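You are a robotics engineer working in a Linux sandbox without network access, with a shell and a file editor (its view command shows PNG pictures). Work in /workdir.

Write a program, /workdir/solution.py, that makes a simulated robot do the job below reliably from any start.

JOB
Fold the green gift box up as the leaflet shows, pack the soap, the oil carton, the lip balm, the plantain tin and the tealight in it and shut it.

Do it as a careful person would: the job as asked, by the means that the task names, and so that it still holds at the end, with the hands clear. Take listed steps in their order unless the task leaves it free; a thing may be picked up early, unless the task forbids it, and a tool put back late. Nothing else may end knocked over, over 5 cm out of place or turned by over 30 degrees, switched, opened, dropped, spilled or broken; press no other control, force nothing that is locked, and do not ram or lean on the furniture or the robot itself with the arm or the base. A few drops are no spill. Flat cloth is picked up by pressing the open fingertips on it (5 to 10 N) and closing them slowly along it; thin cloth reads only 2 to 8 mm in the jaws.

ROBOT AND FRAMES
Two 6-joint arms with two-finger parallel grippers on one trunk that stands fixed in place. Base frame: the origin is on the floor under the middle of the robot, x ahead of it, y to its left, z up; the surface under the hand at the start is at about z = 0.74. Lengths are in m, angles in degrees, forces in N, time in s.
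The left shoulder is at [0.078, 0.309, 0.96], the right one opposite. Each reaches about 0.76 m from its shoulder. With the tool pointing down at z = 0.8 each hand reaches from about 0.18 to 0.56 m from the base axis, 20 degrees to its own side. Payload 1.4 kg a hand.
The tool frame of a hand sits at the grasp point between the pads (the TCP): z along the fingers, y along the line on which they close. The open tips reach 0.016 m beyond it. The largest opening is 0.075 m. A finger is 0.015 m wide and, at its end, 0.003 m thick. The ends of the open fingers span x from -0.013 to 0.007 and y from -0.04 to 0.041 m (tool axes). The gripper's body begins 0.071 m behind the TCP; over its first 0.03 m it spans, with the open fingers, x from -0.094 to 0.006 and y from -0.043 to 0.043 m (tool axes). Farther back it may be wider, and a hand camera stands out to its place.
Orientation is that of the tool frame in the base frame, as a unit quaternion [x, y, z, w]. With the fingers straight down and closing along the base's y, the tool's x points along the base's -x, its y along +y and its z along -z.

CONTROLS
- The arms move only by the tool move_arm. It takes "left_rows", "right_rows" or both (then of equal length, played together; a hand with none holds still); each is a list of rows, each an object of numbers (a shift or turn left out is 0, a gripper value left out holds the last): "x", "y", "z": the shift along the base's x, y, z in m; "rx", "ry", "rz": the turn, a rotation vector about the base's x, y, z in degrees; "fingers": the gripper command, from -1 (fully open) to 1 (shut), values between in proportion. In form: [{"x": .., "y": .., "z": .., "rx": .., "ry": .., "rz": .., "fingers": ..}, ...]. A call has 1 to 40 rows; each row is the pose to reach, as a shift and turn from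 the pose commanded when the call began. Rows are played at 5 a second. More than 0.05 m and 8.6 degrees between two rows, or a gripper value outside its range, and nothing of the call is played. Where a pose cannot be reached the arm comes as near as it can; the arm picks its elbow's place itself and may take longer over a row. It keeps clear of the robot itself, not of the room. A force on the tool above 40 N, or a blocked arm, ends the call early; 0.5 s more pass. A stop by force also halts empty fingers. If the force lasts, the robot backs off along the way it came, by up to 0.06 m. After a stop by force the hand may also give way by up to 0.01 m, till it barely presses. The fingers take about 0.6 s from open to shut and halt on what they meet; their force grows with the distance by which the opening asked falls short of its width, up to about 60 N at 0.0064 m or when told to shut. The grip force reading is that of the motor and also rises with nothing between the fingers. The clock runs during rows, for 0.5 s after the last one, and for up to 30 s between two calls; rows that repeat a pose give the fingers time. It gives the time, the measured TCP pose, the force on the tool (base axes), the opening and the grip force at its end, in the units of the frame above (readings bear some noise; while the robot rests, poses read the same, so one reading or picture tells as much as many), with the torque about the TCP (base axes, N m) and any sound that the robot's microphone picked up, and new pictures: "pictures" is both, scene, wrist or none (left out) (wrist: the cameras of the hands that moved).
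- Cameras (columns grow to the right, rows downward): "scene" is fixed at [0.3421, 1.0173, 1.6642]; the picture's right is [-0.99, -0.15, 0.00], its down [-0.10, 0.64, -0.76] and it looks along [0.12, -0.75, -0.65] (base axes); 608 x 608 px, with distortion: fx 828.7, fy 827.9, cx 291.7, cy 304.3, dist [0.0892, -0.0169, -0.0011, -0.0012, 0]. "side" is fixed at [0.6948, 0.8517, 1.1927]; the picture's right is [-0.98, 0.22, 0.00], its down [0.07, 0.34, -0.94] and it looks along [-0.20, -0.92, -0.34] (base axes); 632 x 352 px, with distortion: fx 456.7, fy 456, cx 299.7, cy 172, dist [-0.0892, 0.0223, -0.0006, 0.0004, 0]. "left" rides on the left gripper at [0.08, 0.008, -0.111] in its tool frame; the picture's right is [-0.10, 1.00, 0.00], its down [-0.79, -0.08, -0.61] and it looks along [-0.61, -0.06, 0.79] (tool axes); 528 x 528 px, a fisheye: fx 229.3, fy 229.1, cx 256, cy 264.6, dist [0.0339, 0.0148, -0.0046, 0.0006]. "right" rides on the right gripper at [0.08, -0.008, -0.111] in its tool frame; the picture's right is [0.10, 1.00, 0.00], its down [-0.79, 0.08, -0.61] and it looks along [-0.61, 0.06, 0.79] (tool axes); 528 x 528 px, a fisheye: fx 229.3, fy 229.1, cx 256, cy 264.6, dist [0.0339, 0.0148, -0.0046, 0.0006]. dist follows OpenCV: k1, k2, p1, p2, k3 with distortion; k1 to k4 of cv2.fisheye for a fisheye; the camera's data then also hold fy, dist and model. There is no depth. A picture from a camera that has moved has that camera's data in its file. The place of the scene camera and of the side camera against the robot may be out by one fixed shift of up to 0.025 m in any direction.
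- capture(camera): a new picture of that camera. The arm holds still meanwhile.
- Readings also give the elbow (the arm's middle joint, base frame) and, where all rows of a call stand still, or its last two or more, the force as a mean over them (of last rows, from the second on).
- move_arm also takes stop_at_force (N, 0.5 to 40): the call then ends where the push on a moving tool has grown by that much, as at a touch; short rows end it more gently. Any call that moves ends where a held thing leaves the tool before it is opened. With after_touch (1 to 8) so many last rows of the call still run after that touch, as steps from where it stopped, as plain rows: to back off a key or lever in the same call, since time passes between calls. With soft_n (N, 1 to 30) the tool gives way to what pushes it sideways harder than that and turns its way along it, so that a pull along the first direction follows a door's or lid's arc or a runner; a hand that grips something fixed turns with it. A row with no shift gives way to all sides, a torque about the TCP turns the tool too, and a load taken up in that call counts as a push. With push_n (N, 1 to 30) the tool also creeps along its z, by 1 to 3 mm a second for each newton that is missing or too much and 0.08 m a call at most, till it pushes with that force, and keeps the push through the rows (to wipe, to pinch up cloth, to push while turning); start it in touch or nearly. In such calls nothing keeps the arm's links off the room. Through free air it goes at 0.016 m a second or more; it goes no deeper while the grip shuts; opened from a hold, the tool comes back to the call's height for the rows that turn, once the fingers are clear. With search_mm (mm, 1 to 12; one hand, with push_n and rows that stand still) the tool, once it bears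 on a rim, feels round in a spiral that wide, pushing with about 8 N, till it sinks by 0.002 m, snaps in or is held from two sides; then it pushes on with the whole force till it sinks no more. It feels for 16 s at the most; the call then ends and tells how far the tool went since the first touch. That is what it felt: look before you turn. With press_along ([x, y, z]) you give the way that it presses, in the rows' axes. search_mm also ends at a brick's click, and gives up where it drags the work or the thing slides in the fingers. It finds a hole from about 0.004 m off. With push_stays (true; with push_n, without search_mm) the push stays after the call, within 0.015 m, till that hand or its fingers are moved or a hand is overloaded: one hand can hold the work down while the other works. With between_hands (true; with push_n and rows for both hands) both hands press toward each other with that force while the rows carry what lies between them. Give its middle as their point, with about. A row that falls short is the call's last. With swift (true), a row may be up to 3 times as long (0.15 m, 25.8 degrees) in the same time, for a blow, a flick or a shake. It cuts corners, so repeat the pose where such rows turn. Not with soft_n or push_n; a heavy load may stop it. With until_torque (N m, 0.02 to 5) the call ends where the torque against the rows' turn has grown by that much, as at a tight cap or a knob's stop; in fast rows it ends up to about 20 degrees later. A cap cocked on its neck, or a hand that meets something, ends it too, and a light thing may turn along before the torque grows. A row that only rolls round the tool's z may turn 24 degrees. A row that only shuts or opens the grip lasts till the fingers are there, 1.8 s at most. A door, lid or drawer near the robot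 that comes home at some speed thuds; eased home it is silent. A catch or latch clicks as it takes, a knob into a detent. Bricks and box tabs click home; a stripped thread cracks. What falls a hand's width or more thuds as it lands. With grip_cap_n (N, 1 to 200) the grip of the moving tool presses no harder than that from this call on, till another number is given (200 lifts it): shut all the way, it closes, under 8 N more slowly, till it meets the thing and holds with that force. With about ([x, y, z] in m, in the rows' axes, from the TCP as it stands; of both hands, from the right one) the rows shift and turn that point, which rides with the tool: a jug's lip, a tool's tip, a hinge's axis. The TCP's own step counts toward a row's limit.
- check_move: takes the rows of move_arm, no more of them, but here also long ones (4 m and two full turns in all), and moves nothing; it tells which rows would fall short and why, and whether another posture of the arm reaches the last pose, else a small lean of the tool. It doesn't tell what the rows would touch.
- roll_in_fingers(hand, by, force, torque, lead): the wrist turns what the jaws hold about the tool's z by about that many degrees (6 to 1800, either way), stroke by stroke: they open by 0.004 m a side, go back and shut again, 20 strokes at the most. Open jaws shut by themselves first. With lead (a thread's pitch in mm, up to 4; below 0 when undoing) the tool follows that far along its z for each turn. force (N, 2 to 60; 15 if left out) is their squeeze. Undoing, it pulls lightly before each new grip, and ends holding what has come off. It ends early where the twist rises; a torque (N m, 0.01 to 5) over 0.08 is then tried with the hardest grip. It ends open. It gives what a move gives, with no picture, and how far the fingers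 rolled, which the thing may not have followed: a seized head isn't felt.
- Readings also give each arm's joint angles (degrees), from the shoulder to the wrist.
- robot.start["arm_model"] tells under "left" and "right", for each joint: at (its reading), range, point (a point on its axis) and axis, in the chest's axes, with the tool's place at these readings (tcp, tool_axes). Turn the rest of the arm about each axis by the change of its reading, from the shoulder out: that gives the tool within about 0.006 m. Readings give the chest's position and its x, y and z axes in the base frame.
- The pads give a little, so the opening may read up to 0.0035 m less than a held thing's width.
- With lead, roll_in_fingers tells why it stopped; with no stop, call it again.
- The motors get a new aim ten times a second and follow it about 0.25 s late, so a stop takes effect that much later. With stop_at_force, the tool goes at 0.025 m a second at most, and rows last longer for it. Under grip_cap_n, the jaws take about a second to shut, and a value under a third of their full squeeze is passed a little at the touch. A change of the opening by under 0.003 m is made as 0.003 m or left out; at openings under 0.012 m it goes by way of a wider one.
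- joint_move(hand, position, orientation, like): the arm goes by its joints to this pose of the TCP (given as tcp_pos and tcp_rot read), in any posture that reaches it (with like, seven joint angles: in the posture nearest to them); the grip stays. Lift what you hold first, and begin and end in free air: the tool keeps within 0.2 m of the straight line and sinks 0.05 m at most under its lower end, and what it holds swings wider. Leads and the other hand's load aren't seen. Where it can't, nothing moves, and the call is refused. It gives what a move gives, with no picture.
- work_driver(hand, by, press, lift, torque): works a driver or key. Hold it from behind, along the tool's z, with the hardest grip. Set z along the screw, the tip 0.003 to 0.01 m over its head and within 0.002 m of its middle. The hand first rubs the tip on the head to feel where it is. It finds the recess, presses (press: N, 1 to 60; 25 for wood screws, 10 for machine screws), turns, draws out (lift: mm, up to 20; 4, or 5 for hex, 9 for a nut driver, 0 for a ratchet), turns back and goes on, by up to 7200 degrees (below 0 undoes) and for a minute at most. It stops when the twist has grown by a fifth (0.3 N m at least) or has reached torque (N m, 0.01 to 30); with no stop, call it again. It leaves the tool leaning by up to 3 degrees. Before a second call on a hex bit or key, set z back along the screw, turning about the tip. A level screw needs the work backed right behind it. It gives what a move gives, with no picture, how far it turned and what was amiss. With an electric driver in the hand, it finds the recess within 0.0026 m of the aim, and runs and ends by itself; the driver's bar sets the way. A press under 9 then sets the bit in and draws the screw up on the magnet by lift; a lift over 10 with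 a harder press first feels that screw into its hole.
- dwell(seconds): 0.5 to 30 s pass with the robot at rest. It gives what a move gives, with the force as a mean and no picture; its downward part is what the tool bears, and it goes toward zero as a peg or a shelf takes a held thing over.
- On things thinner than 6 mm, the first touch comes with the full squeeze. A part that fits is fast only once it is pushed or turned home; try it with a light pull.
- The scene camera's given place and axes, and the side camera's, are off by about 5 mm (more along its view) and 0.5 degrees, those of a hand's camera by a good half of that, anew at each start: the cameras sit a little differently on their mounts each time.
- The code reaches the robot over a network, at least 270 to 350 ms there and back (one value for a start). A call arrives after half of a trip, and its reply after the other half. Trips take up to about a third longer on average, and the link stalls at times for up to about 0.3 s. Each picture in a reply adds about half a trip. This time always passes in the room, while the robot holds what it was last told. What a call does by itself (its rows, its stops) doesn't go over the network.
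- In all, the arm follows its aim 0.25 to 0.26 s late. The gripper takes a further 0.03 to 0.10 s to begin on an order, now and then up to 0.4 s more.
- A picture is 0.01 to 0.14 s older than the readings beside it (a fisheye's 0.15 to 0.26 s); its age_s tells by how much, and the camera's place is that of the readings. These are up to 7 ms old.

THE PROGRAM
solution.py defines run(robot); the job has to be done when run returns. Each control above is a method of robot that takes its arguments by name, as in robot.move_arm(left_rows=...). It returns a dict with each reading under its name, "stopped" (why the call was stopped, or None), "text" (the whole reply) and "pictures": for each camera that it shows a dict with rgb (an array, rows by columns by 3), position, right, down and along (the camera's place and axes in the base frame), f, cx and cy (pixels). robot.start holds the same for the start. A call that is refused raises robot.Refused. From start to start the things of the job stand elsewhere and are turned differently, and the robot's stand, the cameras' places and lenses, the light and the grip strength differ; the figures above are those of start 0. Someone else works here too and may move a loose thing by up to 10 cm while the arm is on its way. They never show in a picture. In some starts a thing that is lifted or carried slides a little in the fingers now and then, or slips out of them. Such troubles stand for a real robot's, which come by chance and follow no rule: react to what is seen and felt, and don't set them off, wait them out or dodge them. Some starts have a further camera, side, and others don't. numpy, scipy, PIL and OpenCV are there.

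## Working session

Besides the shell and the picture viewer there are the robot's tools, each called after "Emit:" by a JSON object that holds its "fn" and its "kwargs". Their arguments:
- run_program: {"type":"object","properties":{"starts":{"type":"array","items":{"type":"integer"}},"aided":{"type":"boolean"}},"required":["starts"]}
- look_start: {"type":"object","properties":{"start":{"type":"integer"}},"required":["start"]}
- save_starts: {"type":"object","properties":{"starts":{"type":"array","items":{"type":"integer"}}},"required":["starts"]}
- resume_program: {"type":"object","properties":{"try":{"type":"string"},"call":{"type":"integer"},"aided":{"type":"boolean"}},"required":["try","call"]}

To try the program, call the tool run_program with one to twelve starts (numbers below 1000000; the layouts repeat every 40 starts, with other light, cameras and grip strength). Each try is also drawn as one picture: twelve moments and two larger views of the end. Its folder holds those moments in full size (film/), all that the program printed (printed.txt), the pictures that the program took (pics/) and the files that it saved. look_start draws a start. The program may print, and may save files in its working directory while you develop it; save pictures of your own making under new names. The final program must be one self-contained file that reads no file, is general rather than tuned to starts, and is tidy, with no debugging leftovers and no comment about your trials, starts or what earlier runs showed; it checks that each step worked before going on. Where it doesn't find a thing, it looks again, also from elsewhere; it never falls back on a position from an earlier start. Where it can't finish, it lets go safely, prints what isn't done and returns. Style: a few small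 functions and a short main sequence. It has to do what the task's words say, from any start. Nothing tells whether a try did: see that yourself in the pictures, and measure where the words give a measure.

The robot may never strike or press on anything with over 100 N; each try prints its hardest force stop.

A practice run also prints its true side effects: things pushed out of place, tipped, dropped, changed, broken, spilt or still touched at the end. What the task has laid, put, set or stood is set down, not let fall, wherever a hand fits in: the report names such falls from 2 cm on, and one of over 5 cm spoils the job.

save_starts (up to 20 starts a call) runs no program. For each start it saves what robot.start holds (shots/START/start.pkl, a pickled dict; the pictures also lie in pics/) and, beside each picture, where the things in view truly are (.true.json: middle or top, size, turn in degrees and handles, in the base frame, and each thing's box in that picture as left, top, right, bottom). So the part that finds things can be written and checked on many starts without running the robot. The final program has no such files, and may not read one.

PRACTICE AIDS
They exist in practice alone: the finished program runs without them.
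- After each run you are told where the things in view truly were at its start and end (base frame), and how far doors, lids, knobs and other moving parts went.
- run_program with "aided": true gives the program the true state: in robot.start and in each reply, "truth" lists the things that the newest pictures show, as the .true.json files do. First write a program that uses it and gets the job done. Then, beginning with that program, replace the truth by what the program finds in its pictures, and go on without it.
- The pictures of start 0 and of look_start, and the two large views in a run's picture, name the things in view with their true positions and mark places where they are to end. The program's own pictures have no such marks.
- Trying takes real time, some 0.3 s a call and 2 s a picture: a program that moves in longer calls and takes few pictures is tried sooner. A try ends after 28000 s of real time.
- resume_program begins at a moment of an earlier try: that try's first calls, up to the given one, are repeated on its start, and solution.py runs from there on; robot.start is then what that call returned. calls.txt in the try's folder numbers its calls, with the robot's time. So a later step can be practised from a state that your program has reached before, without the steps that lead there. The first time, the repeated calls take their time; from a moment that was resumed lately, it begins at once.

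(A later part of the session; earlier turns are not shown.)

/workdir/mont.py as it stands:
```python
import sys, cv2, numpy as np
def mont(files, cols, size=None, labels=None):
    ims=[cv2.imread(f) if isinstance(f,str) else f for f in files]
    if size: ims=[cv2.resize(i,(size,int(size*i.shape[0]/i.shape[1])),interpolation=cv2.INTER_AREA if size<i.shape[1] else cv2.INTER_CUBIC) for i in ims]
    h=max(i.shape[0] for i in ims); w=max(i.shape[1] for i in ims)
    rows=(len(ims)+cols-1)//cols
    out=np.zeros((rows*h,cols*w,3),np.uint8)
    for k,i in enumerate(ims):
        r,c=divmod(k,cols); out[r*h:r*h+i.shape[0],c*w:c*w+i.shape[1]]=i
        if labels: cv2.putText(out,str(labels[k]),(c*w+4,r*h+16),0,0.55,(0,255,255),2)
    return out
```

View /workdir/v/a.png

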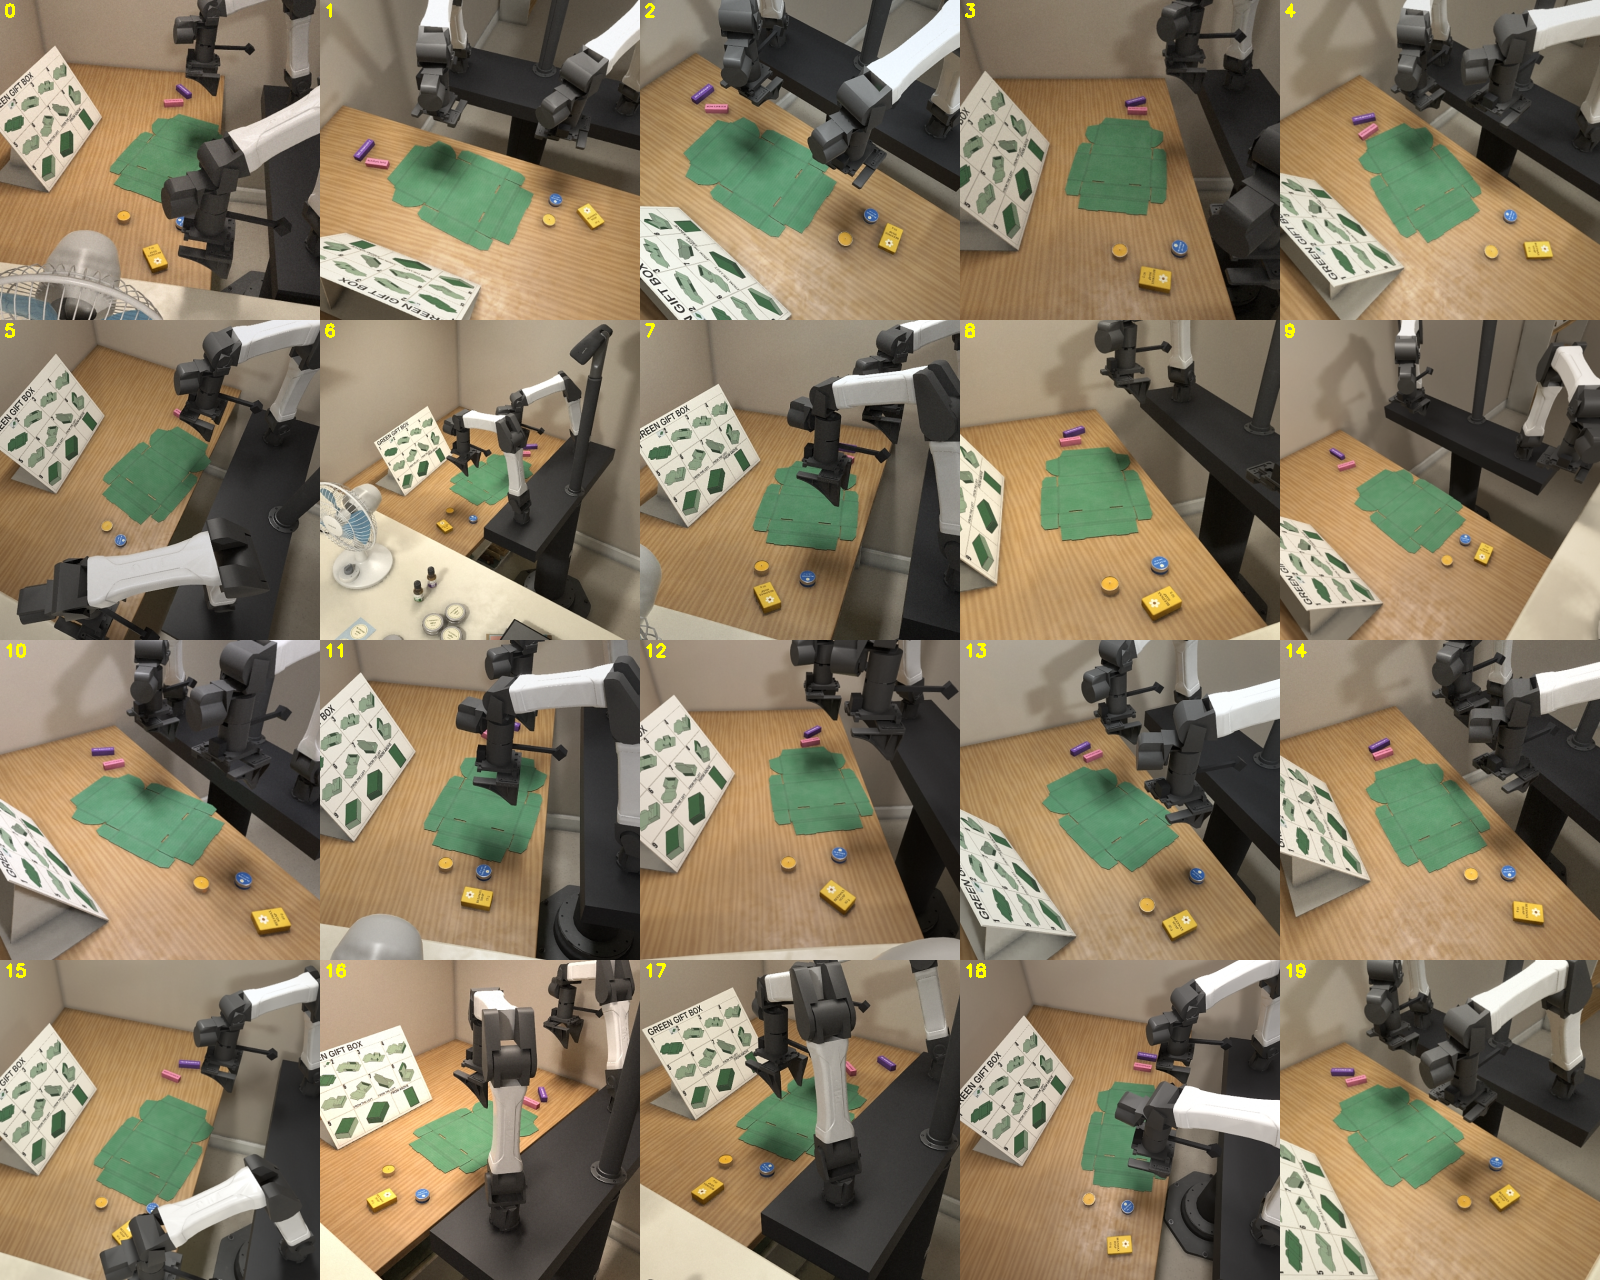

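```bash
cd /workdir; python3 -c "
from mont import *
a=cv2.imread('shots/16/pics/000_scene.png')[110:350,0:230]
b=cv2.imread('shots/17/pics/000_scene.png')[40:300,0:230]
c=cv2.imread('shots/3/pics/000_scene.png')[200:430,180:420]
d=cv2.imread('shots/1/pics/000_scene.png')[250:490,120:420]
cv2.imwrite('v/a.png',mont([a,b,c,d],2,760))
"
```

```text
(no output)
```

View /workdir/v/a.png

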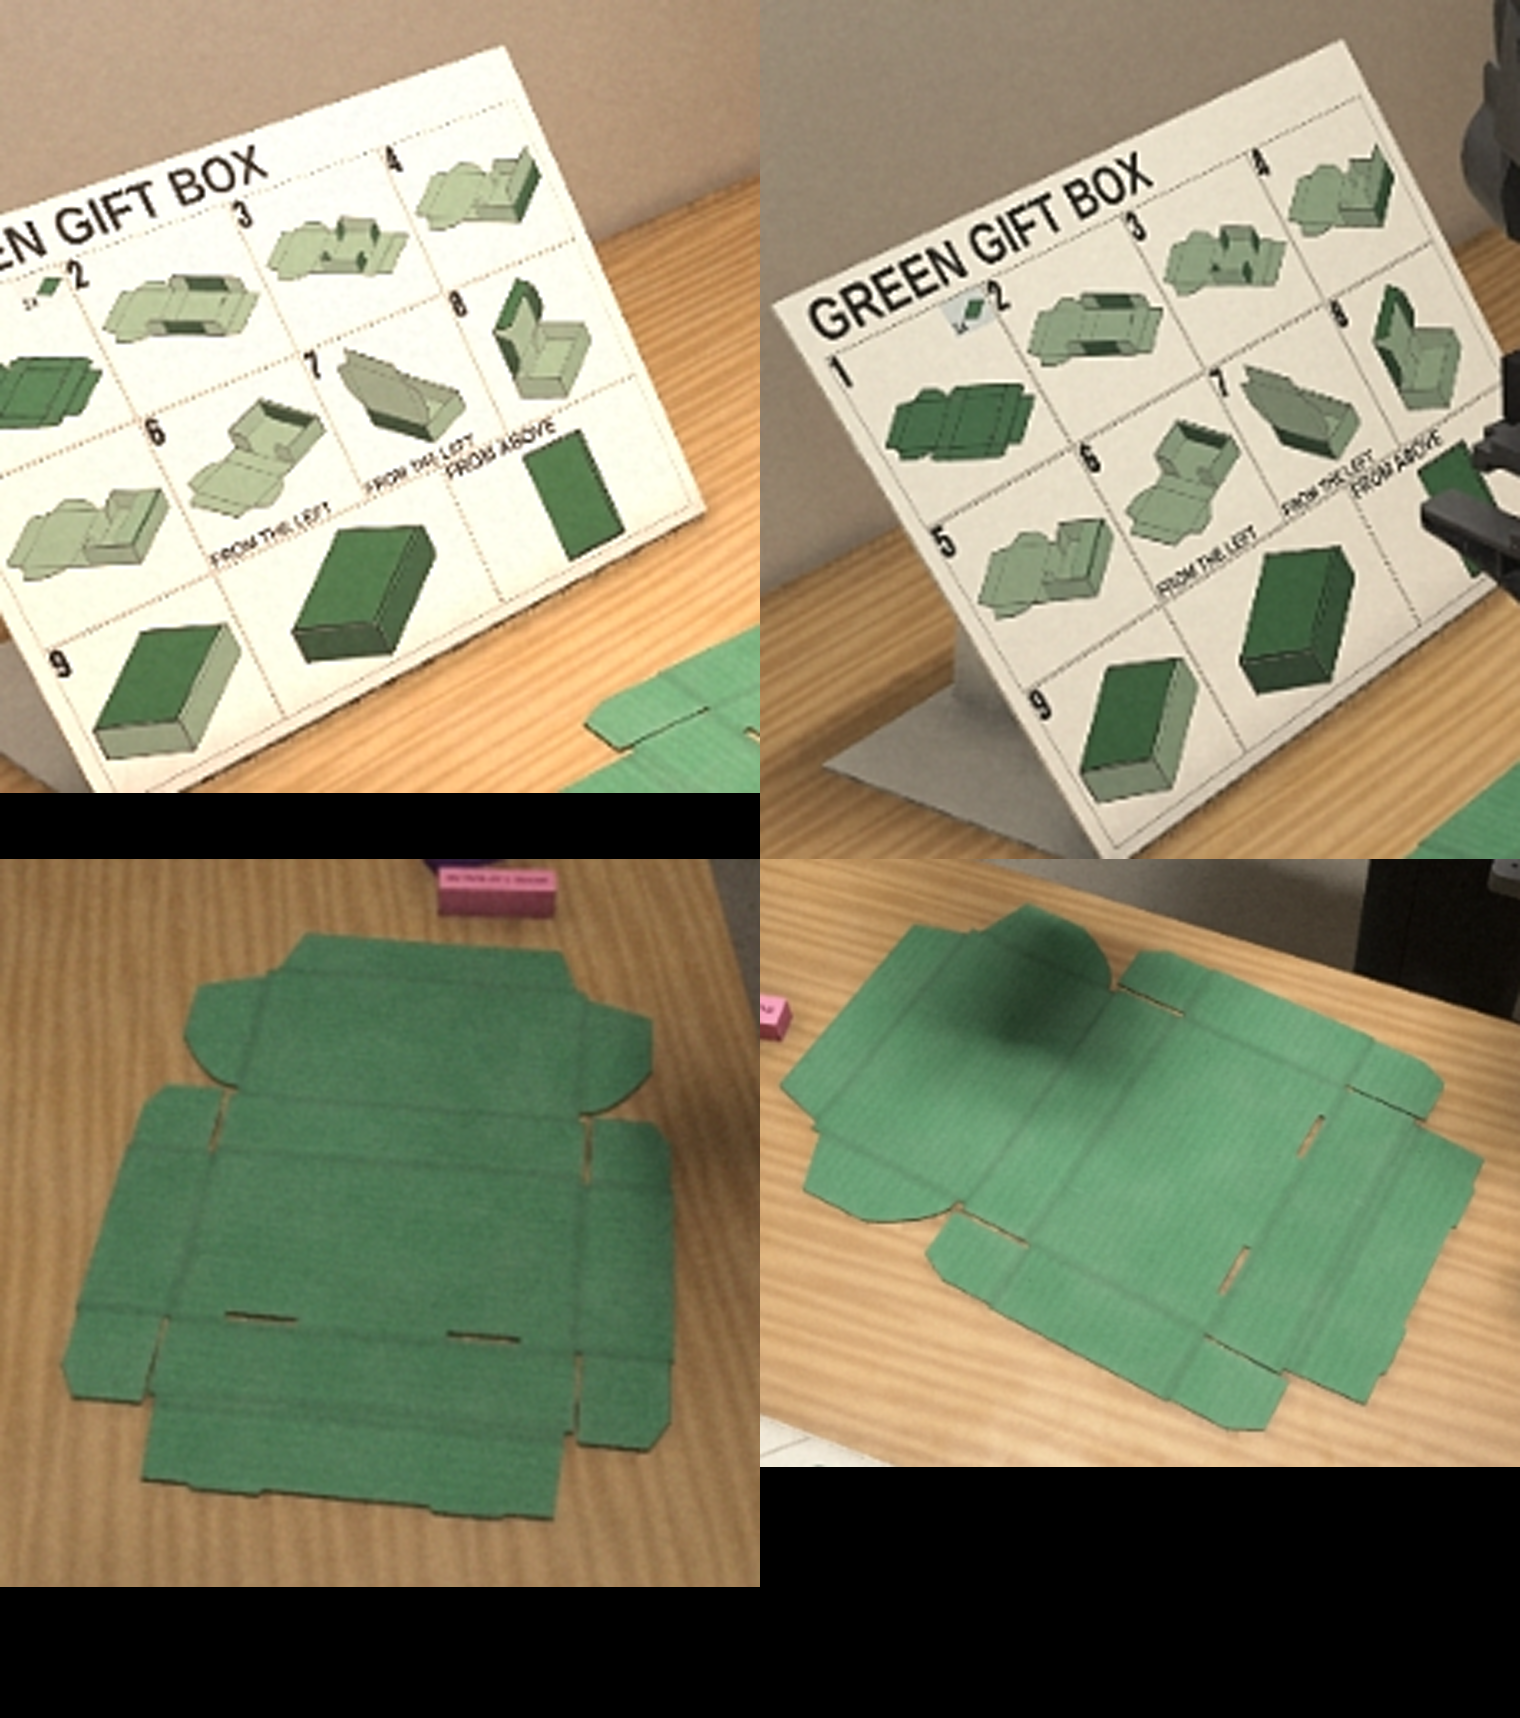

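```bash
cd /workdir; cat > solution.py <<'E'
import numpy as np, os, sys, time
from scipy.spatial.transform import Rotation as Rot
def run(robot):
    print(os.getcwd(), os.listdir('.'), sys.version, os.path.exists('/workdir/mont.py'))
    print([a for a in dir(robot) if not a.startswith('_')])
    s=robot.start
    print(s.keys())
    cmd={h:(np.array(s[h+'_tcp_pos']),Rot.from_quat(s[h+'_tcp_rot'])) for h in ('left','right')}
    def go(h,p,R,f=None,pic='none'):
        p0,R0=cmd[h]; d=np.array(p)-p0; rv=(R*R0.inv()).as_rotvec(degrees=True)
        n=int(max(np.linalg.norm(d)/0.03,np.linalg.norm(rv)/7))+1
        rows=[dict(zip(['x','y','z','rx','ry','rz'],map(float,np.r_[d,rv]*min(1,k/n)))) for k in range(1,n+3)]
        if f is not None:
            for r in rows: r['fingers']=f
        t=time.time()
        r=robot.move_arm(**{h+'_rows':rows},pictures=pic)
        cmd[h]=(np.array(p),R)
        print(time.time()-t, r['stopped'], p, r[h+'_tcp_pos'], r[h+'_tcp_rot'], r[h+'_joint angles'])
        return r
    D=Rot.from_quat([0,1,0,0])
    r=go('left',[0.35,0.3,0.95],D)
    print(r['text'])
    r=go('right',[0.42,-0.05,0.90],D,pic='both')
    print(r['text']); print(r.keys())
    print([t['name'] for t in r['truth']] if isinstance(r['truth'],list) else r['truth'])
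    r=go('right',[0.55,-0.1,0.86],Rot.from_euler('y',-50,degrees=True)*D,pic='wrist')
    r=go('right',[0.55,0.05,0.86],Rot.from_euler('y',-50,degrees=True)*D,pic='wrist')
    r=go('right',[0.45,-0.1,0.85],Rot.from_euler('y',-10,degrees=True)*D,f=1,pic='wrist')
    r=go('right',[0.42,-0.08,0.90],Rot.from_euler('x',0,degrees=True)*D,f=1,pic='wrist')
    r=go('left',[0.42,0.14,0.90],Rot.from_euler('x',-80,degrees=True)*Rot.from_euler('z',0,degrees=True)*D,f=-1,pic='both')
    print(robot.check_move(left_rows=[{'x':0.5}]))
E
```

```text
(no output)
```

Emit:
{"fn": "run_program", "kwargs": {"starts": [3], "aided": true}}

```text
start 3: the program ran to its end; ended at 20 s after 8 calls; force stops 0; side effects: none; picture: runs/003_start3/film.png
truly, at the start (base frame, m): green gift box middle [0.477, 0.001, 0.741], turned 172.0 degrees; soap middle [0.408, 0.374, 0.75], turned 77.0 degrees; green gift box inside top [0.477, -0.001, 0.743], turned 172.0 degrees; oil carton middle [0.396, -0.38, 0.751], turned -65.0 degrees; lip balm middle [0.394, -0.317, 0.751], turned -94.0 degrees; plantain tin middle [0.339, 0.295, 0.749], turned -113.0 degrees; tealight middle [0.486, 0.3, 0.748], turned -102.0 degrees; green gift box right back ear middle [0.34, -0.071, 0.741], turned to 0.0 degrees (shut 90.0, open 0.0); green gift box right lid wing middle [0.337, -0.161, 0.741], turned to 0.0 degrees (shut 90.0, open 0.0); green gift box right side middle [0.353, 0.019, 0.741], turned to 0.0 degrees (shut 90.0, open 0.0); green gift box back wall middle [0.464, -0.089, 0.741], turned to -0.0 degrees (shut 90.0, open 0.0); green gift box right front ear middle [0.366, 0.11, 0.741], turned to -0.0 degrees (shut 90.0, open 0.0); green gift box lid middle [0.452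, -0.175, 0.741], turned to -0.0 degrees (shut 90.0, open 0.0); green gift box lid flap middle [0.44, -0.255, 0.741], turned to 0.0 degrees (shut 90.0, open 0.0); green gift box front wall middle [0.491, 0.091, 0.741], turned to -0.0 degrees (shut 90.0, open 0.0); green gift box wall top middle [0.495, 0.119, 0.741], turned to -0.0 degrees (shut 90.0, open 0.0)
truly, at the end (base frame, m): green gift box middle [0.477, 0.001, 0.741], turned 172.0 degrees; soap middle [0.408, 0.374, 0.75], turned 77.0 degrees; green gift box inside top [0.477, -0.001, 0.743], turned 172.0 degrees; oil carton middle [0.396, -0.38, 0.751], turned -65.0 degrees; lip balm middle [0.394, -0.317, 0.751], turned -94.0 degrees; plantain tin middle [0.339, 0.295, 0.749], turned -113.0 degrees; tealight middle [0.486, 0.3, 0.748], turned -102.0 degrees; green gift box back wall middle [0.464, -0.089, 0.741], turned to -0.0 degrees (shut 90.0, open 0.0); green gift box inner wall middle [0.499, 0.146, 0.741], turned to -0.0 degrees (shut 90.0, open 0.0); green gift box wall top middle [0.495, 0.119, 0.741], turned to -0.0 degrees (shut 90.0, open 0.0); green gift box right front ear middle [0.366, 0.11, 0.741], turned to -0.0 degrees (shut 90.0, open 0.0); green gift box right back ear middle [0.34, -0.071, 0.741], turned to 0.0 degrees (shut 90.0, open 0.0); green gift box front wall middle [0.491, 0.091, 0.741], turned to -0.0 degrees (shut 90.0, open 0.0); green gift box lid middle [0.452, -0.175, 0.741], turned to -0.0 degrees (shut 90.0, open 0.0); green gift box right lid wing middle [0.337, -0.161, 0.741], turned to 0.0 degrees (shut 90.0, open 0.0); green gift box right side middle [0.353, 0.019, 0.741], turned to 0.0 degrees (shut 90.0, open 0.0)
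truly, parts that move: green gift box right back ear turns from 90 (shut) to 0 (open) degrees: 0 at the start, 0 to 0 on the way, 0 at the end; green gift box right lid wing turns from 90 (shut) to 0 (open) degrees: 0 at the start, 0 to 0 on the way, 0 at the end; green gift box right side turns from 90 (shut) to 0 (open) degrees: 0 at the start, 0 to 0 on the way, 0 at the end; green gift box back wall turns from 90 (shut) to 0 (open) degrees: -0 at the start, -0 to -0 on the way, -0 at the end; green gift box right front ear turns from 90 (shut) to 0 (open) degrees: -0 at the start, -0 to -0 on the way, -0 at the end; green gift box lid turns from 90 (shut) to 0 (open) degrees: -0 at the start, -0 to -0 on the way, -0 at the end; green gift box lid flap turns from 90 (shut) to 0 (open) degrees: 0 at the start, 0 to 0 on the way, 0 at the end; green gift box front wall turns from 90 (shut) to 0 (open) degrees: -0 at the start, -0 to -0 on the way, -0 at the end
op': [0.477, -0.001, 0.743], 'size': [0.176, 0.096], 'yaw': 172.0}, {'name': 'oil carton', 'centre': [0.396, -0.38, 0.751], 'size': [0.023, 0.084, 0.022], 'yaw': -65.0, 'tilt': 0, 'foot_top_z': [0.74, 0.762]}, {'name': 'lip balm', 'centre': [0.394, -0.317, 0.751], 'size': [0.023, 0.074, 0.022], 'yaw': -94.0, 'tilt': 0, 'foot_top_z': [0.74, 0.762]}, {'name': 'plantain tin', 'centre': [0.339, 0.295, 0.749], 'size': [0.04, 0.04, 0.019], 'yaw': -113.0, 'tilt': 0, 'foot_top_z': [0.74, 0.759]}, {'name': 'tealight', 'centre': [0.486, 0.3, 0.748], 'size': [0.038, 0.038, 0.017], 'yaw': -102.0, 'tilt': 0, 'foot_top_z': [0.74, 0.757]}, {'name': 'green gift box back wall', 'centre': [0.464, -0.089, 0.741], 'moves': 'turns', 'axis': [-0.99, 0.14, 0.0], 'pivot': [0.468, -0.065, 0.741], 'now': -0.0, 'shut_open': [90.0, 0.0]},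 {'name': 'green gift box inner wall', 'centre': [0.499, 0.146, 0.741], 'handles': [[0.501, 0.162, 0.741]], 'moves': 'turns', 'axis': [0.99, -0.14, 0.0], 'pivot': [0.495, 0.122, 0.741], 'now': -0.0, 'shut_open': [90.0, 0.0]}, {'name': 'green gift box wall top', 'centre': [0.495, 0.119, 0.741], 'moves': 'turns', 'axis': [0.99, -0.14, 0.0], 'pivot': [0.494, 0.115, 0.741], 'now': -0.0, 'shut_open': [90.0, 0.0]}, {'name': 'green gift box right front ear', 'centre': [0.366, 0.11, 0.741], 'handles': [[0.374, 0.132, 0.741]], 'moves': 'turns', 'axis': [0.99, -0.14, 0.0], 'pivot': [0.361, 0.082, 0.741], 'now': -0.0, 'shut_open': [90.0, 0.0]}, {'name': 'green gift box right back ear', 'centre': [0.34, -0.071, 0.741], 'handles': [[0.341, -0.092, 0.741]], 'moves': 'turns', 'axis': [-0.99, 0.14, 0.0], 'pivot': [0.343, -0.043, 0.741], 'now': 0.0, 'shut_open': [90.0, 0.0]}, {'name': 'green gift box front wall', 'centre': [0.491, 0.091, 0.741], 'moves': 'turns', 'axis': [0.99, -0.14, 0.0], 'pivot': [0.487, 0.067, 0.741], 'now': -0.0, 'shut_open': [90.0, 0.0]}, {'name': 'green gift box lid', 'centre': [0.452, -0.175, 0.741], 'moves': 'turns', 'axis': [-0.99, 0.14, 0.0], 'pivot': [0.461, -0.114, 0.741], 'now': -0.0, 'shut_open': [90.0, 0.0]}, {'name': 'green gift box right lid wing', 'centre': [0.337, -0.161, 0.741], 'handles': [[0.321, -0.17, 0.741]], 'moves': 'turns', 'axis': [0.14, 0.99, 0.0], 'pivot': [0.356, -0.161, 0.741], 'now': 0.0, 'shut_open': [90.0, 0.0]}, {'name': 'green gift box right side', 'centre': [0.353, 0.019, 0.741], 'moves': 'turns', 'axis': [0.14, 0.99, 0.0], 'pivot': [0.377, 0.015, 0.741], 'now': 0.0, 'shut_open': [90.0, 0.0]}], 'pictures': {}}
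```

```bash
cd /workdir; ls -R runs/003_start3 | head -60; cut -c1-420 runs/003_start3/printed.txt | head -70; cat runs/003_start3/calls.txt | cut -c1-200
```

```text
runs/003_start3:
calls.txt
film
film.png
pics
printed.txt
solution.py

runs/003_start3/film:
00_0s.png
01_0s.png
02_5s.png
03_5s.png
04_5s.png
05_11s.png
06_11s.png
07_19s.png
08_19s.png
09_19s.png
10_20s.png
11_20s.png

runs/003_start3/pics:
000_left.json
000_left.png
000_right.json
000_right.png
000_scene.json
000_scene.png
000_side.json
000_side.png
002_right.json
002_right.png
002_scene.json
002_scene.png
003_right.json
003_right.png
004_right.json
004_right.png
006_right.json
006_right.png
007_right.json
007_right.png
008_left.json
008_left.png
008_scene.json
008_scene.png
/workdir/runs/003_start3 ['.link', 'solution.py', 'printed.txt', 'pics'] 3.13.15 (main, Aug  5 2026, 12:25:43) [GCC 15.3.0] True
['Refused', 'start']
dict_keys(['stopped', 'text', 'time', 'left_tcp_pos', 'left_tcp_rot', 'left_ft_force', 'left_moment', 'left_width', 'left_gripper_force', 'left_joint angles', 'left_elbow', 'right_tcp_pos', 'right_tcp_rot', 'right_ft_force', 'right_moment', 'right_width', 'right_gripper_force', 'right_joint angles', 'right_elbow', 'chest position', 'chest axes', 'truth', 'pictures', 'arm_model'])
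2.525602102279663 None [0.35, 0.3, 0.95] [0.345, 0.301, 0.9492] [0.003, 1.0, -0.002, -0.007] [-0.2, 13.5, 0.0, 96.6, 70.7, 89.8, -0.7]
time: 2.5
left_tcp_pos: [0.345, 0.301, 0.9492]
left_tcp_rot: [0.003, 1.0, -0.002, -0.007]
left_ft_force: [-7.7, 1.2, -2.8]
left_mean force: [-6.98, 0.45, -2.48]
left_moment: [-0.04, 0.06, -0.03]
left_width: 0.0751
left_gripper_force: 0.0
left_joint angles: [-0.2, 13.5, 0.0, 96.6, 70.7, 89.8, -0.7]
left_elbow: [0.1421, 0.2999, 1.2168]
right_tcp_pos: [0.2646, -0.0646, 1.0109]
right_tcp_rot: [-0.006, 1.0, 0.002, 0.002]
right_ft_force: [-0.5, 0.1, 0.7]
right_mean force: [0.3, 0.2, -0.1]
right_moment: [0.05, 0.01, 0.04]
right_width: 0.0751
right_gripper_force: 0.0
right_joint angles: [43.5, 15.8, 0.0, 79.4, 84.4, 90.0, 42.8]
right_elbow: [0.1269, -0.2371, 1.2142]
left joints allow a turn about the tool's z of: [120.0, -120.0]
chest position: [0.0001, -0.0, 0.9598]
chest axes: [[1.0, 0.0, 0.0], [0.0, 1.0, 0.0], [0.0, 0.0, 1.0]]
4.121495246887207 None [0.42, -0.05, 0.9] [0.4183, -0.0488, 0.9036] [0.0, 1.0, 0.003, 0.006] [32.0, 49.0, 0.0, 52.2, 78.1, 90.1, 32.1]
time: 5.1
left_tcp_pos: [0.3453, 0.3009, 0.9493]
left_tcp_rot: [0.004, 1.0, -0.002, -0.006]
left_ft_force: [-7.5, 0.7, -2.8]
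left_mean force: [-6.5, 0.54, -2.43]
left_moment: [-0.03, 0.05, -0.05]
left_width: 0.0751
left_gripper_force: 0.1
left_joint angles: [-0.2, 13.5, 0.0, 96.5, 70.7, 89.8, -0.6]
left_elbow: [0.1421, 0.2999, 1.2168]
right_tcp_pos: [0.4183, -0.0488, 0.9036]
right_tcp_rot: [0.0, 1.0, 0.003, 0.006]
right_ft_force: [-11.3, -5.9, -3.2]
right_mean force: [-10.41, -5.69, -2.96]
right_moment: [0.04, -0.04, -0.07]
right_width: 0.0751
right_gripper_force: 0.0
right_joint angles: [32.0, 49.0, 0.0, 52.2, 78.1, 90.1, 32.1]
right_elbow: [0.2459, -0.184, 1.133]
right joints allow a turn about the tool's z of: [80.0, -150.0]
chest position: [0.0001, -0.0, 0.9598]
chest axes: [[1.0, 0.0, 0.0], [0.0, 1.0, 0.0], [0.0, 0.0, 1.0]]
dict_keys(['stopped', 'text', 'time', 'left_tcp_pos', 'left_tcp_rot', 'left_ft_force', 'left_mean force', 'left_moment', 'left_width', 'left_gripper_force', 'left_joint angles', 'left_elbow', 'right_tcp_pos', 'right_tcp_rot', 'right_ft_force', 'right_mean force', 'right_moment', 'right_width', 'right_gripper_force', 'right_joint angles', 'right_elbow', "right joints allow a turn about the tool's z of", 'chest positio
['green gift box', 'soap', 'green gift box inside', 'oil carton', 'lip balm', 'plantain tin', 'tealight', 'green gift box back wall', 'green gift box right back ear', 'green gift box right side', 'green gift box lid', 'green gift box right lid wing', 'green gift box front wall', 'green gift box right front ear', 'green gift box left back ear', 'green gift box wall top']
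4.0918128490448 None [0.55, -0.1, 0.86] [0.5467, -0.0939, 0.8524] [-0.003, 0.911, 0.003, 0.412] [27.7, 35.2, 0.0, 99.2, 0.4, 110.1, 18.9]
3.5203633308410645 None [0.55, 0.05, 0.86] [0.5491, 0.0507, 0.8661] [-0.004, 0.905, 0.006, 0.426] [41.8, 51.9, 0.0, 66.2, 19.4, 120.2, 29.3]
3.865823984146118 None [0.45, -0.1, 0.85] [0.4523, -0.1004, 0.8394] [0.003, 0.996, -0.004, 0.089] [26.4, 42.8, 0.0, 76.9, 51.3, 95.0, 26.4]
2.76053524017334 None [0.42, -0.08, 0.9] [0.4204, -0.085, 0.9044] [-0.003, 1.0, -0.002, 0.01] [28.3, 43.6, 0.0, 61.5, 74.0, 90.7, 28.0]
6.243421792984009 None [0.42, 0.14, 0.9] [0.4177, 0.1422, 0.9] [0.002, 0.773, -0.635, 0.001] [-0.8, 43.4, 0.0, 95.6, 45.2, 11.2, -4.5]
{'stopped': None, 'text': "left hand would fall short: row 1 (row 1: the arm can't take that pose from this posture; short by 0.371 m and 0.0 degrees; no clear posture reaches the last pose from here)", 'left hand would fall short': "row 1 (row 1: the arm can't take that pose from this posture; short by 0.371 m and 0.0 degrees; no clear posture reaches the last pose from here)", 'truth': [{'name': 'green gift box', '
1 2.5 s move_arm
2 5.1 s move_arm
3 8.3 s move_arm
4 10.8 s move_arm
5 13.6 s move_arm
6 15.6 s move_arm
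7 19.4 s move_arm
8 20.0 s check_move
```

View /workdir/runs/003_start3/film.png

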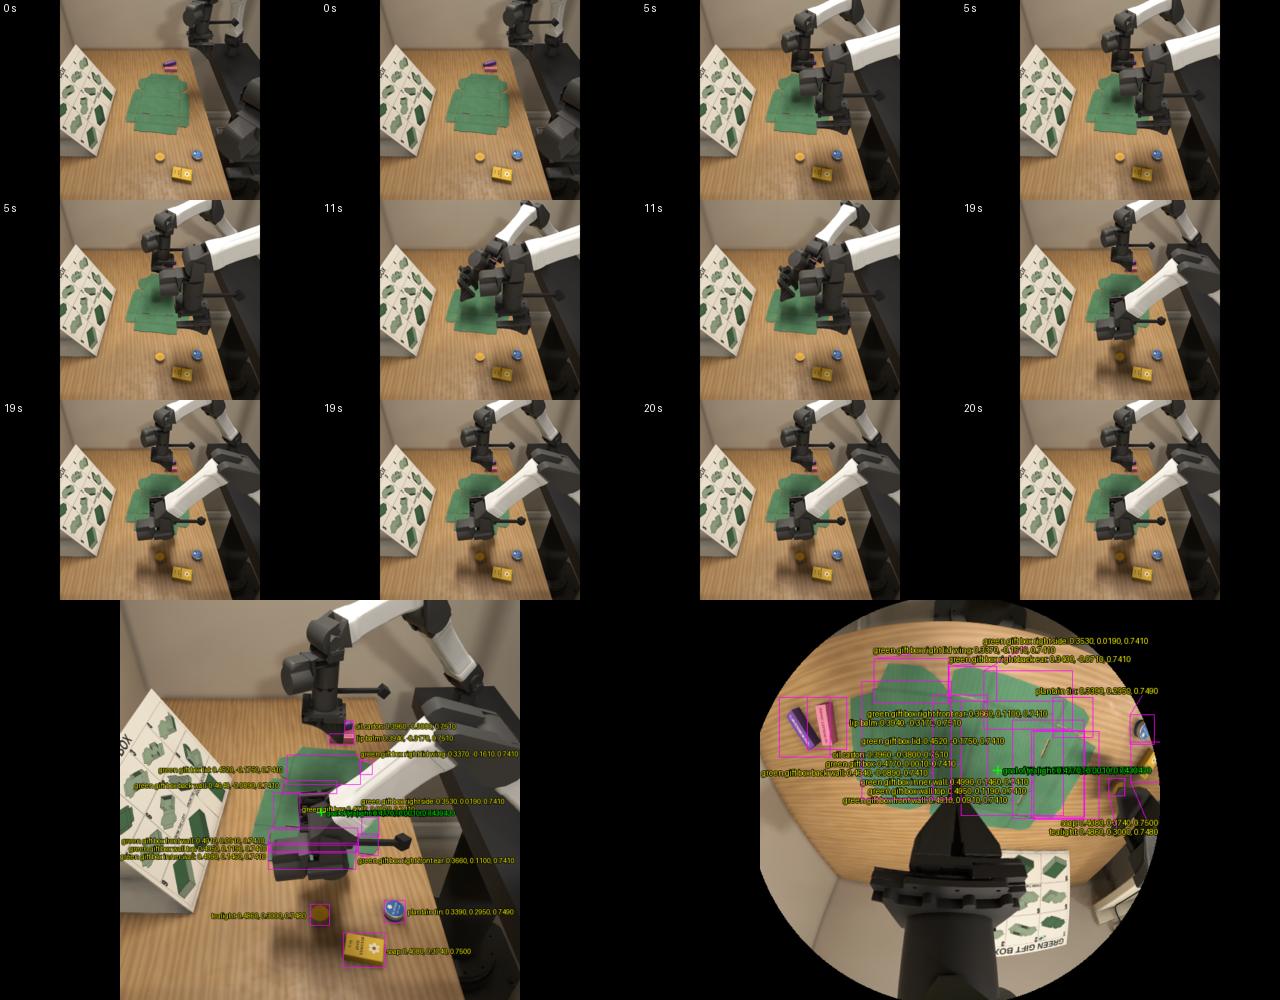

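```bash
cd /workdir; python3 -c "
from mont import *
d='runs/003_start3/pics/'
cv2.imwrite('v/a.png',mont([d+f for f in ['002_right.png','003_right.png','004_right.png','006_right.png','007_right.png','008_left.png']],3,528))
"
```

```text
(no output)
```

View /workdir/v/a.png

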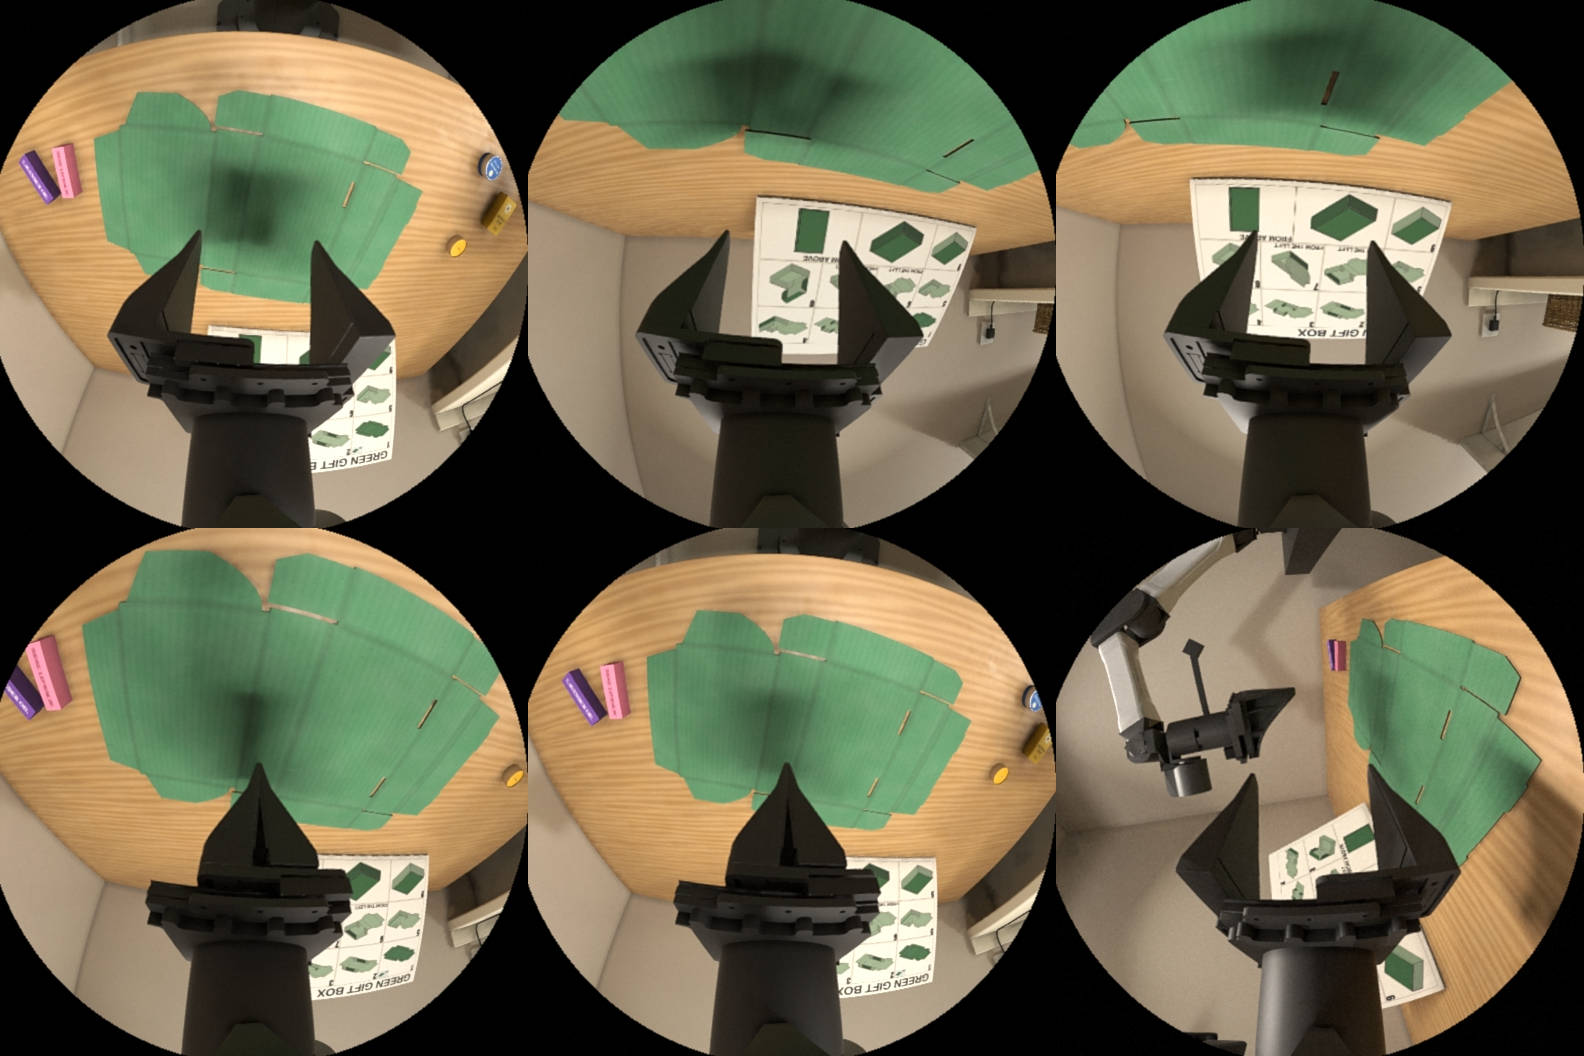

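```bash
cd /workdir; python3 -c "import mujoco" ; which gcc g++ cc; python3 -c "import numpy,scipy,cv2;print(numpy.__version__,scipy.__version__,cv2.__version__)"
cat > cam.py <<'E'
import numpy as np, cv2, json, pickle
def load(path):
    c=json.load(open(path.replace('.png','.json')))
    c={k:(np.array(v) if isinstance(v,list) else v) for k,v in c.items()}
    c['rgb']=cv2.imread(path)[:,:,::-1].copy()
    return c
def camT(c):
    T=np.eye(4); R=np.c_[c['right'],c['down'],c['along']]
    u,_,vt=np.linalg.svd(R); T[:3,:3]=u@vt; T[:3,3]=c['position']; return T
def proj_c(c,P):
    x,y,z=P[...,0],P[...,1],P[...,2]; d=c.get('dist',np.zeros(5))
    if c.get('model')=='fisheye':
        r=np.hypot(x,y)+1e-12; t=np.arctan2(r,z); t2=t*t
        s=t*(1+t2*(d[0]+t2*(d[1]+t2*(d[2]+t2*d[3]))))/r
        a,b=x*s,y*s
    else:
        a,b=x/z,y/z; r2=a*a+b*b; k=1+r2*(d[0]+r2*(d[1]+r2*d[4]))
        a,b=a*k+2*d[2]*a*b+d[3]*(r2+2*a*a),b*k+d[2]*(r2+2*b*b)+2*d[3]*a*b
    return np.stack([c['f']*a+c['cx'],c.get('fy',c['f'])*b+c['cy']],-1)
def proj(c,P,T=None):
    T=camT(c) if T is None else T
    return proj_c(c,(np.asarray(P)-T[:3,3])@T[:3,:3])
def rays_c(c,uv):
    uv=np.asarray(uv,float); K=np.array([[c['f'],0,c['cx']],[0,c.get('fy',c['f']),c['cy']],[0,0,1]])
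    if c.get('model')=='fisheye':
        a=(uv[...,0]-c['cx'])/c['f']; b=(uv[...,1]-c['cy'])/c['fy']; r=np.hypot(a,b)+1e-12; t=r.copy(); d=c['dist']
        for _ in range(12):
            t2=t*t; t=r/(1+t2*(d[0]+t2*(d[1]+t2*(d[2]+t2*d[3]))))
        return np.stack([a/r*np.sin(t),b/r*np.sin(t),np.cos(t)],-1)
    p=cv2.undistortPoints(uv.reshape(-1,1,2),K,np.array(c['dist'],float)).reshape(uv.shape)
    v=np.concatenate([p,np.ones(p.shape[:-1]+(1,))],-1); return v/np.linalg.norm(v,axis=-1,keepdims=True)
def sample(c,P,T=None):
    uv=proj(c,P,T).astype(np.float32)
    return cv2.remap(c['rgb'],uv[...,0],uv[...,1],cv2.INTER_CUBIC)
def pinhole(c,look,up,fov=50,n=600,T=None):
    T=camT(c) if T is None else T
    z=np.asarray(look)-T[:3,3]; z/=np.linalg.norm(z); x=np.cross(z,up); x/=np.linalg.norm(x); y=np.cross(z,x)
    g=np.linspace(-1,1,n)*np.tan(np.radians(fov/2)); X,Y=np.meshgrid(g,g)
    return sample(c,T[:3,3]+z+X[...,None]*x+Y[...,None]*y,T)
E
python3 - <<'E'
from cam import *
from mont import *
out=[]
for s in [3,1]:
    c=load(f'shots/{s}/pics/000_scene.png')
    b=[t for t in json.load(open(f'shots/{s}/pics/000_scene.true.json'))['things'] if t['name']=='green gift box'][0]
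    a=np.radians(b['yaw']-180); U=np.array([np.cos(a),np.sin(a),0]); V=np.array([-np.sin(a),np.cos(a),0])
    u,v=np.meshgrid(np.arange(-0.17,0.17,0.0005),np.arange(0.2,-0.3,-0.0005))
    P=np.array([*b['centre'][:2],0.743])+u[...,None]*U+v[...,None]*V
    im=sample(c,P)[:,:,::-1].copy()
    for k in np.arange(-0.15,0.16,0.05): cv2.line(im,(int((k+0.17)*2000),0),(int((k+0.17)*2000),15),(0,0,255))
    out.append(im)
cv2.imwrite('v/a.png',mont(out,2))
E
```

```text
2.3.5 1.16.1 4.12.0which: no gcc in (/usr/local/sbin:/usr/local/bin:/usr/sbin:/usr/bin:/sbin:/bin)
which: no g++ in (/usr/local/sbin:/usr/local/bin:/usr/sbin:/usr/bin:/sbin:/bin)
which: no cc in (/usr/local/sbin:/usr/local/bin:/usr/sbin:/usr/bin:/sbin:/bin)
```

View /workdir/v/a.png

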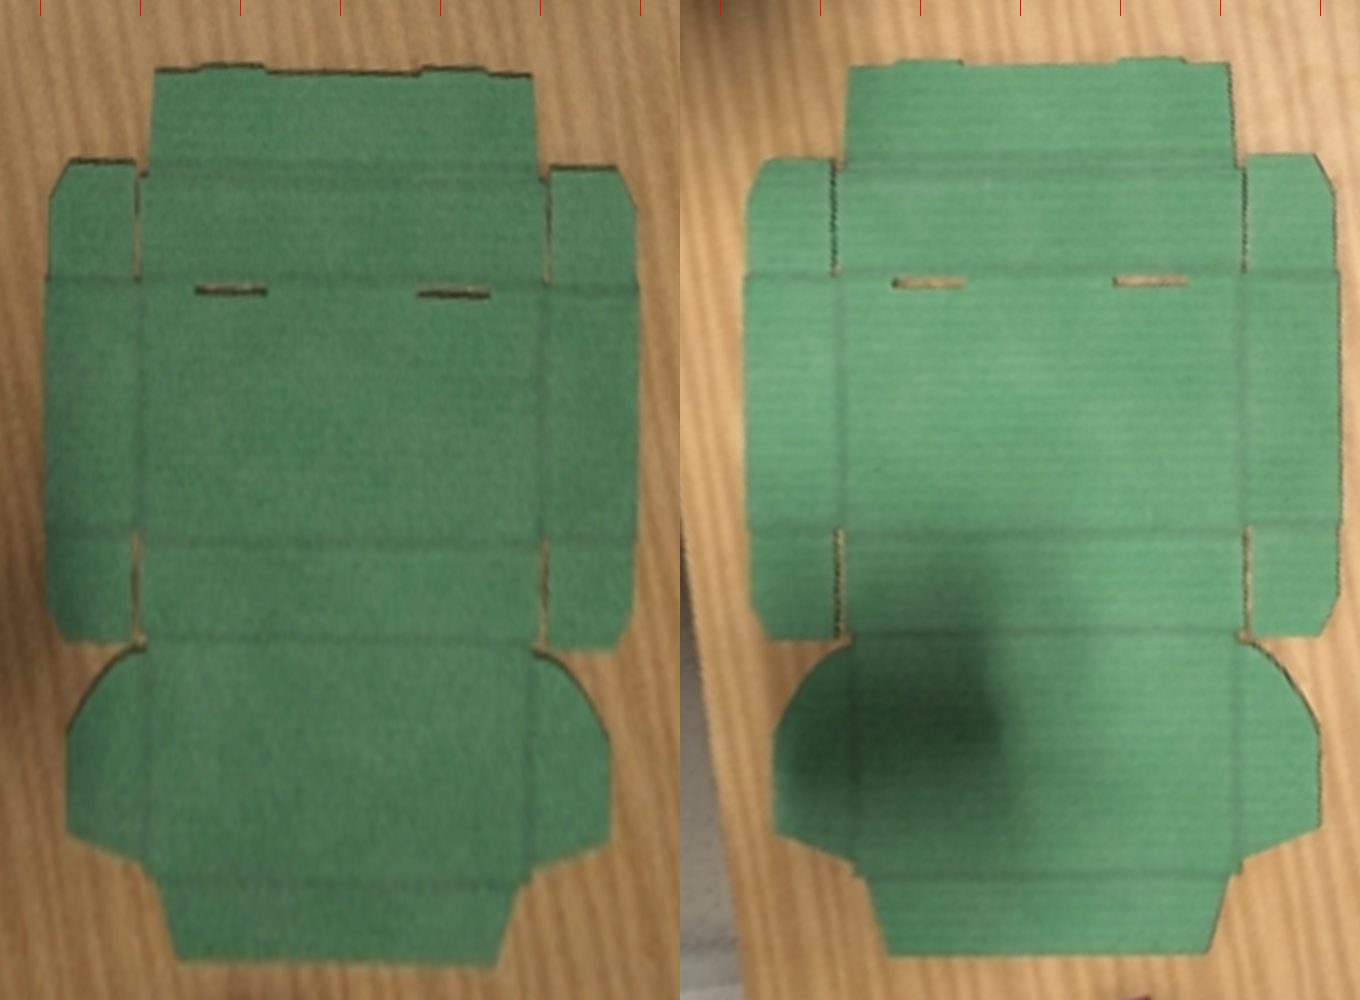

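```bash
cd /workdir; cat > kin.py <<'E'
import numpy as np
from scipy.spatial.transform import Rotation as Rot
def fk_poe(m,q):
    T=np.eye(4)
    for i in range(7):
        a=np.array(m['axis'][i]); 
        if not a.any(): continue
        R=Rot.from_rotvec(a/np.linalg.norm(a)*np.radians(q[i]-m['at'][i])).as_matrix(); p=np.array(m['point'][i])
        A=np.eye(4); A[:3,:3]=R; A[:3,3]=p-R@p; T=T@A
    M=np.eye(4); M[:3,:3]=np.array(m['tool_axes']).T; M[:3,3]=m['tcp']
    return T@M
if __name__=='__main__':
    import pickle
    np.set_printoptions(precision=4,suppress=True)
    for s in [0,3]:
      st=pickle.load(open(f'shots/{s}/start.pkl','rb'))
      for h in ['left','right']:
        m=st['arm_model'][h]; q=[0,0,0,90,90,90,0]
        T=np.eye(4)
        print(h)
        for i in range(7):
            a=np.array(m['axis'][i])
            if not a.any(): continue
            p=np.array(m['point'][i]); print(i,T[:3,:3]@p+T[:3,3],T[:3,:3]@a)
            R=Rot.from_rotvec(a/np.linalg.norm(a)*np.radians(q[i]-m['at'][i])).as_matrix()
            A=np.eye(4); A[:3,:3]=R; A[:3,3]=p-R@p; T=T@A
        print(fk_poe(m,q)[:3].T.ravel())
    print([ (pickle.load(open(f'shots/{s}/start.pkl','rb'))['chest position']) for s in range(0,40,6)])
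E
python3 kin.py
```

```text
left
0 [ 0.06    0.3    -0.0409] [ 0.  0. -1.]
1 [0.08 0.3  0.  ] [-0.  1.  0.]
3 [0.0801 0.3    0.264 ] [-0.  1. -0.]
4 [0.325  0.2999 0.324 ] [-0.  1. -0.]
5 [0.3644 0.3    0.25  ] [ 1.  0. -0.]
6 [0.325  0.3    0.2147] [0. 0. 1.]
[-1.     -0.      0.     -0.      1.     -0.0001 -0.     -0.     -1.
  0.281   0.3     0.0837]
right
0 [ 0.06   -0.3    -0.0409] [0. 0. 1.]
1 [ 0.08   -0.2999 -0.    ] [-0.0001  1.      0.    ]
3 [ 0.08  -0.3    0.264] [-0.0001  1.     -0.    ]
4 [ 0.325  -0.2999  0.3241] [-0.0001  1.     -0.    ]
5 [ 0.3644 -0.3     0.25  ] [-1.     -0.0001 -0.0001]
6 [ 0.325  -0.3     0.2148] [ 0.0001  0.0001 -1.    ]
[-1.     -0.0001 -0.0001 -0.0001  1.      0.      0.0001  0.0001 -1.
  0.281  -0.3     0.0837]
left
0 [ 0.06    0.3    -0.0409] [ 0.  0. -1.]
1 [0.08   0.2999 0.    ] [-0.  1.  0.]
3 [0.08  0.3   0.264] [-0.  1.  0.]
4 [0.325 0.3   0.324] [-0.  1. -0.]
5 [0.3645 0.3    0.25  ] [ 1.  0. -0.]
6 [0.3251 0.3    0.2147] [-0.     -0.0001  1.0001]
[-1.     -0.0001  0.0001 -0.0001  1.      0.      0.      0.0001 -1.0001
  0.2811  0.3     0.0837]
right
0 [ 0.06   -0.3    -0.0409] [0. 0. 1.]
1 [ 0.08 -0.3   0.  ] [0.0001 1.     0.    ]
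3 [ 0.08   -0.2999  0.264 ] [0.0001 1.     0.    ]
4 [ 0.325 -0.3    0.324] [0.0001 1.     0.    ]
5 [ 0.3645 -0.3001  0.25  ] [-1.      0.0001  0.0001]
6 [ 0.3251 -0.3     0.2147] [-0.0001  0.     -1.    ]
[-1.      0.0001  0.      0.0001  1.     -0.     -0.0001  0.     -1.
  0.281  -0.3001  0.0837]
[[0.0, -0.0001, 0.96], [0.0001, 0.0001, 0.96], [-0.0, 0.0001, 0.96], [-0.0, 0.0, 0.9601], [0.0002, 0.0001, 0.9599], [0.0001, -0.0, 0.9599], [0.0001, -0.0, 0.9599]]
```

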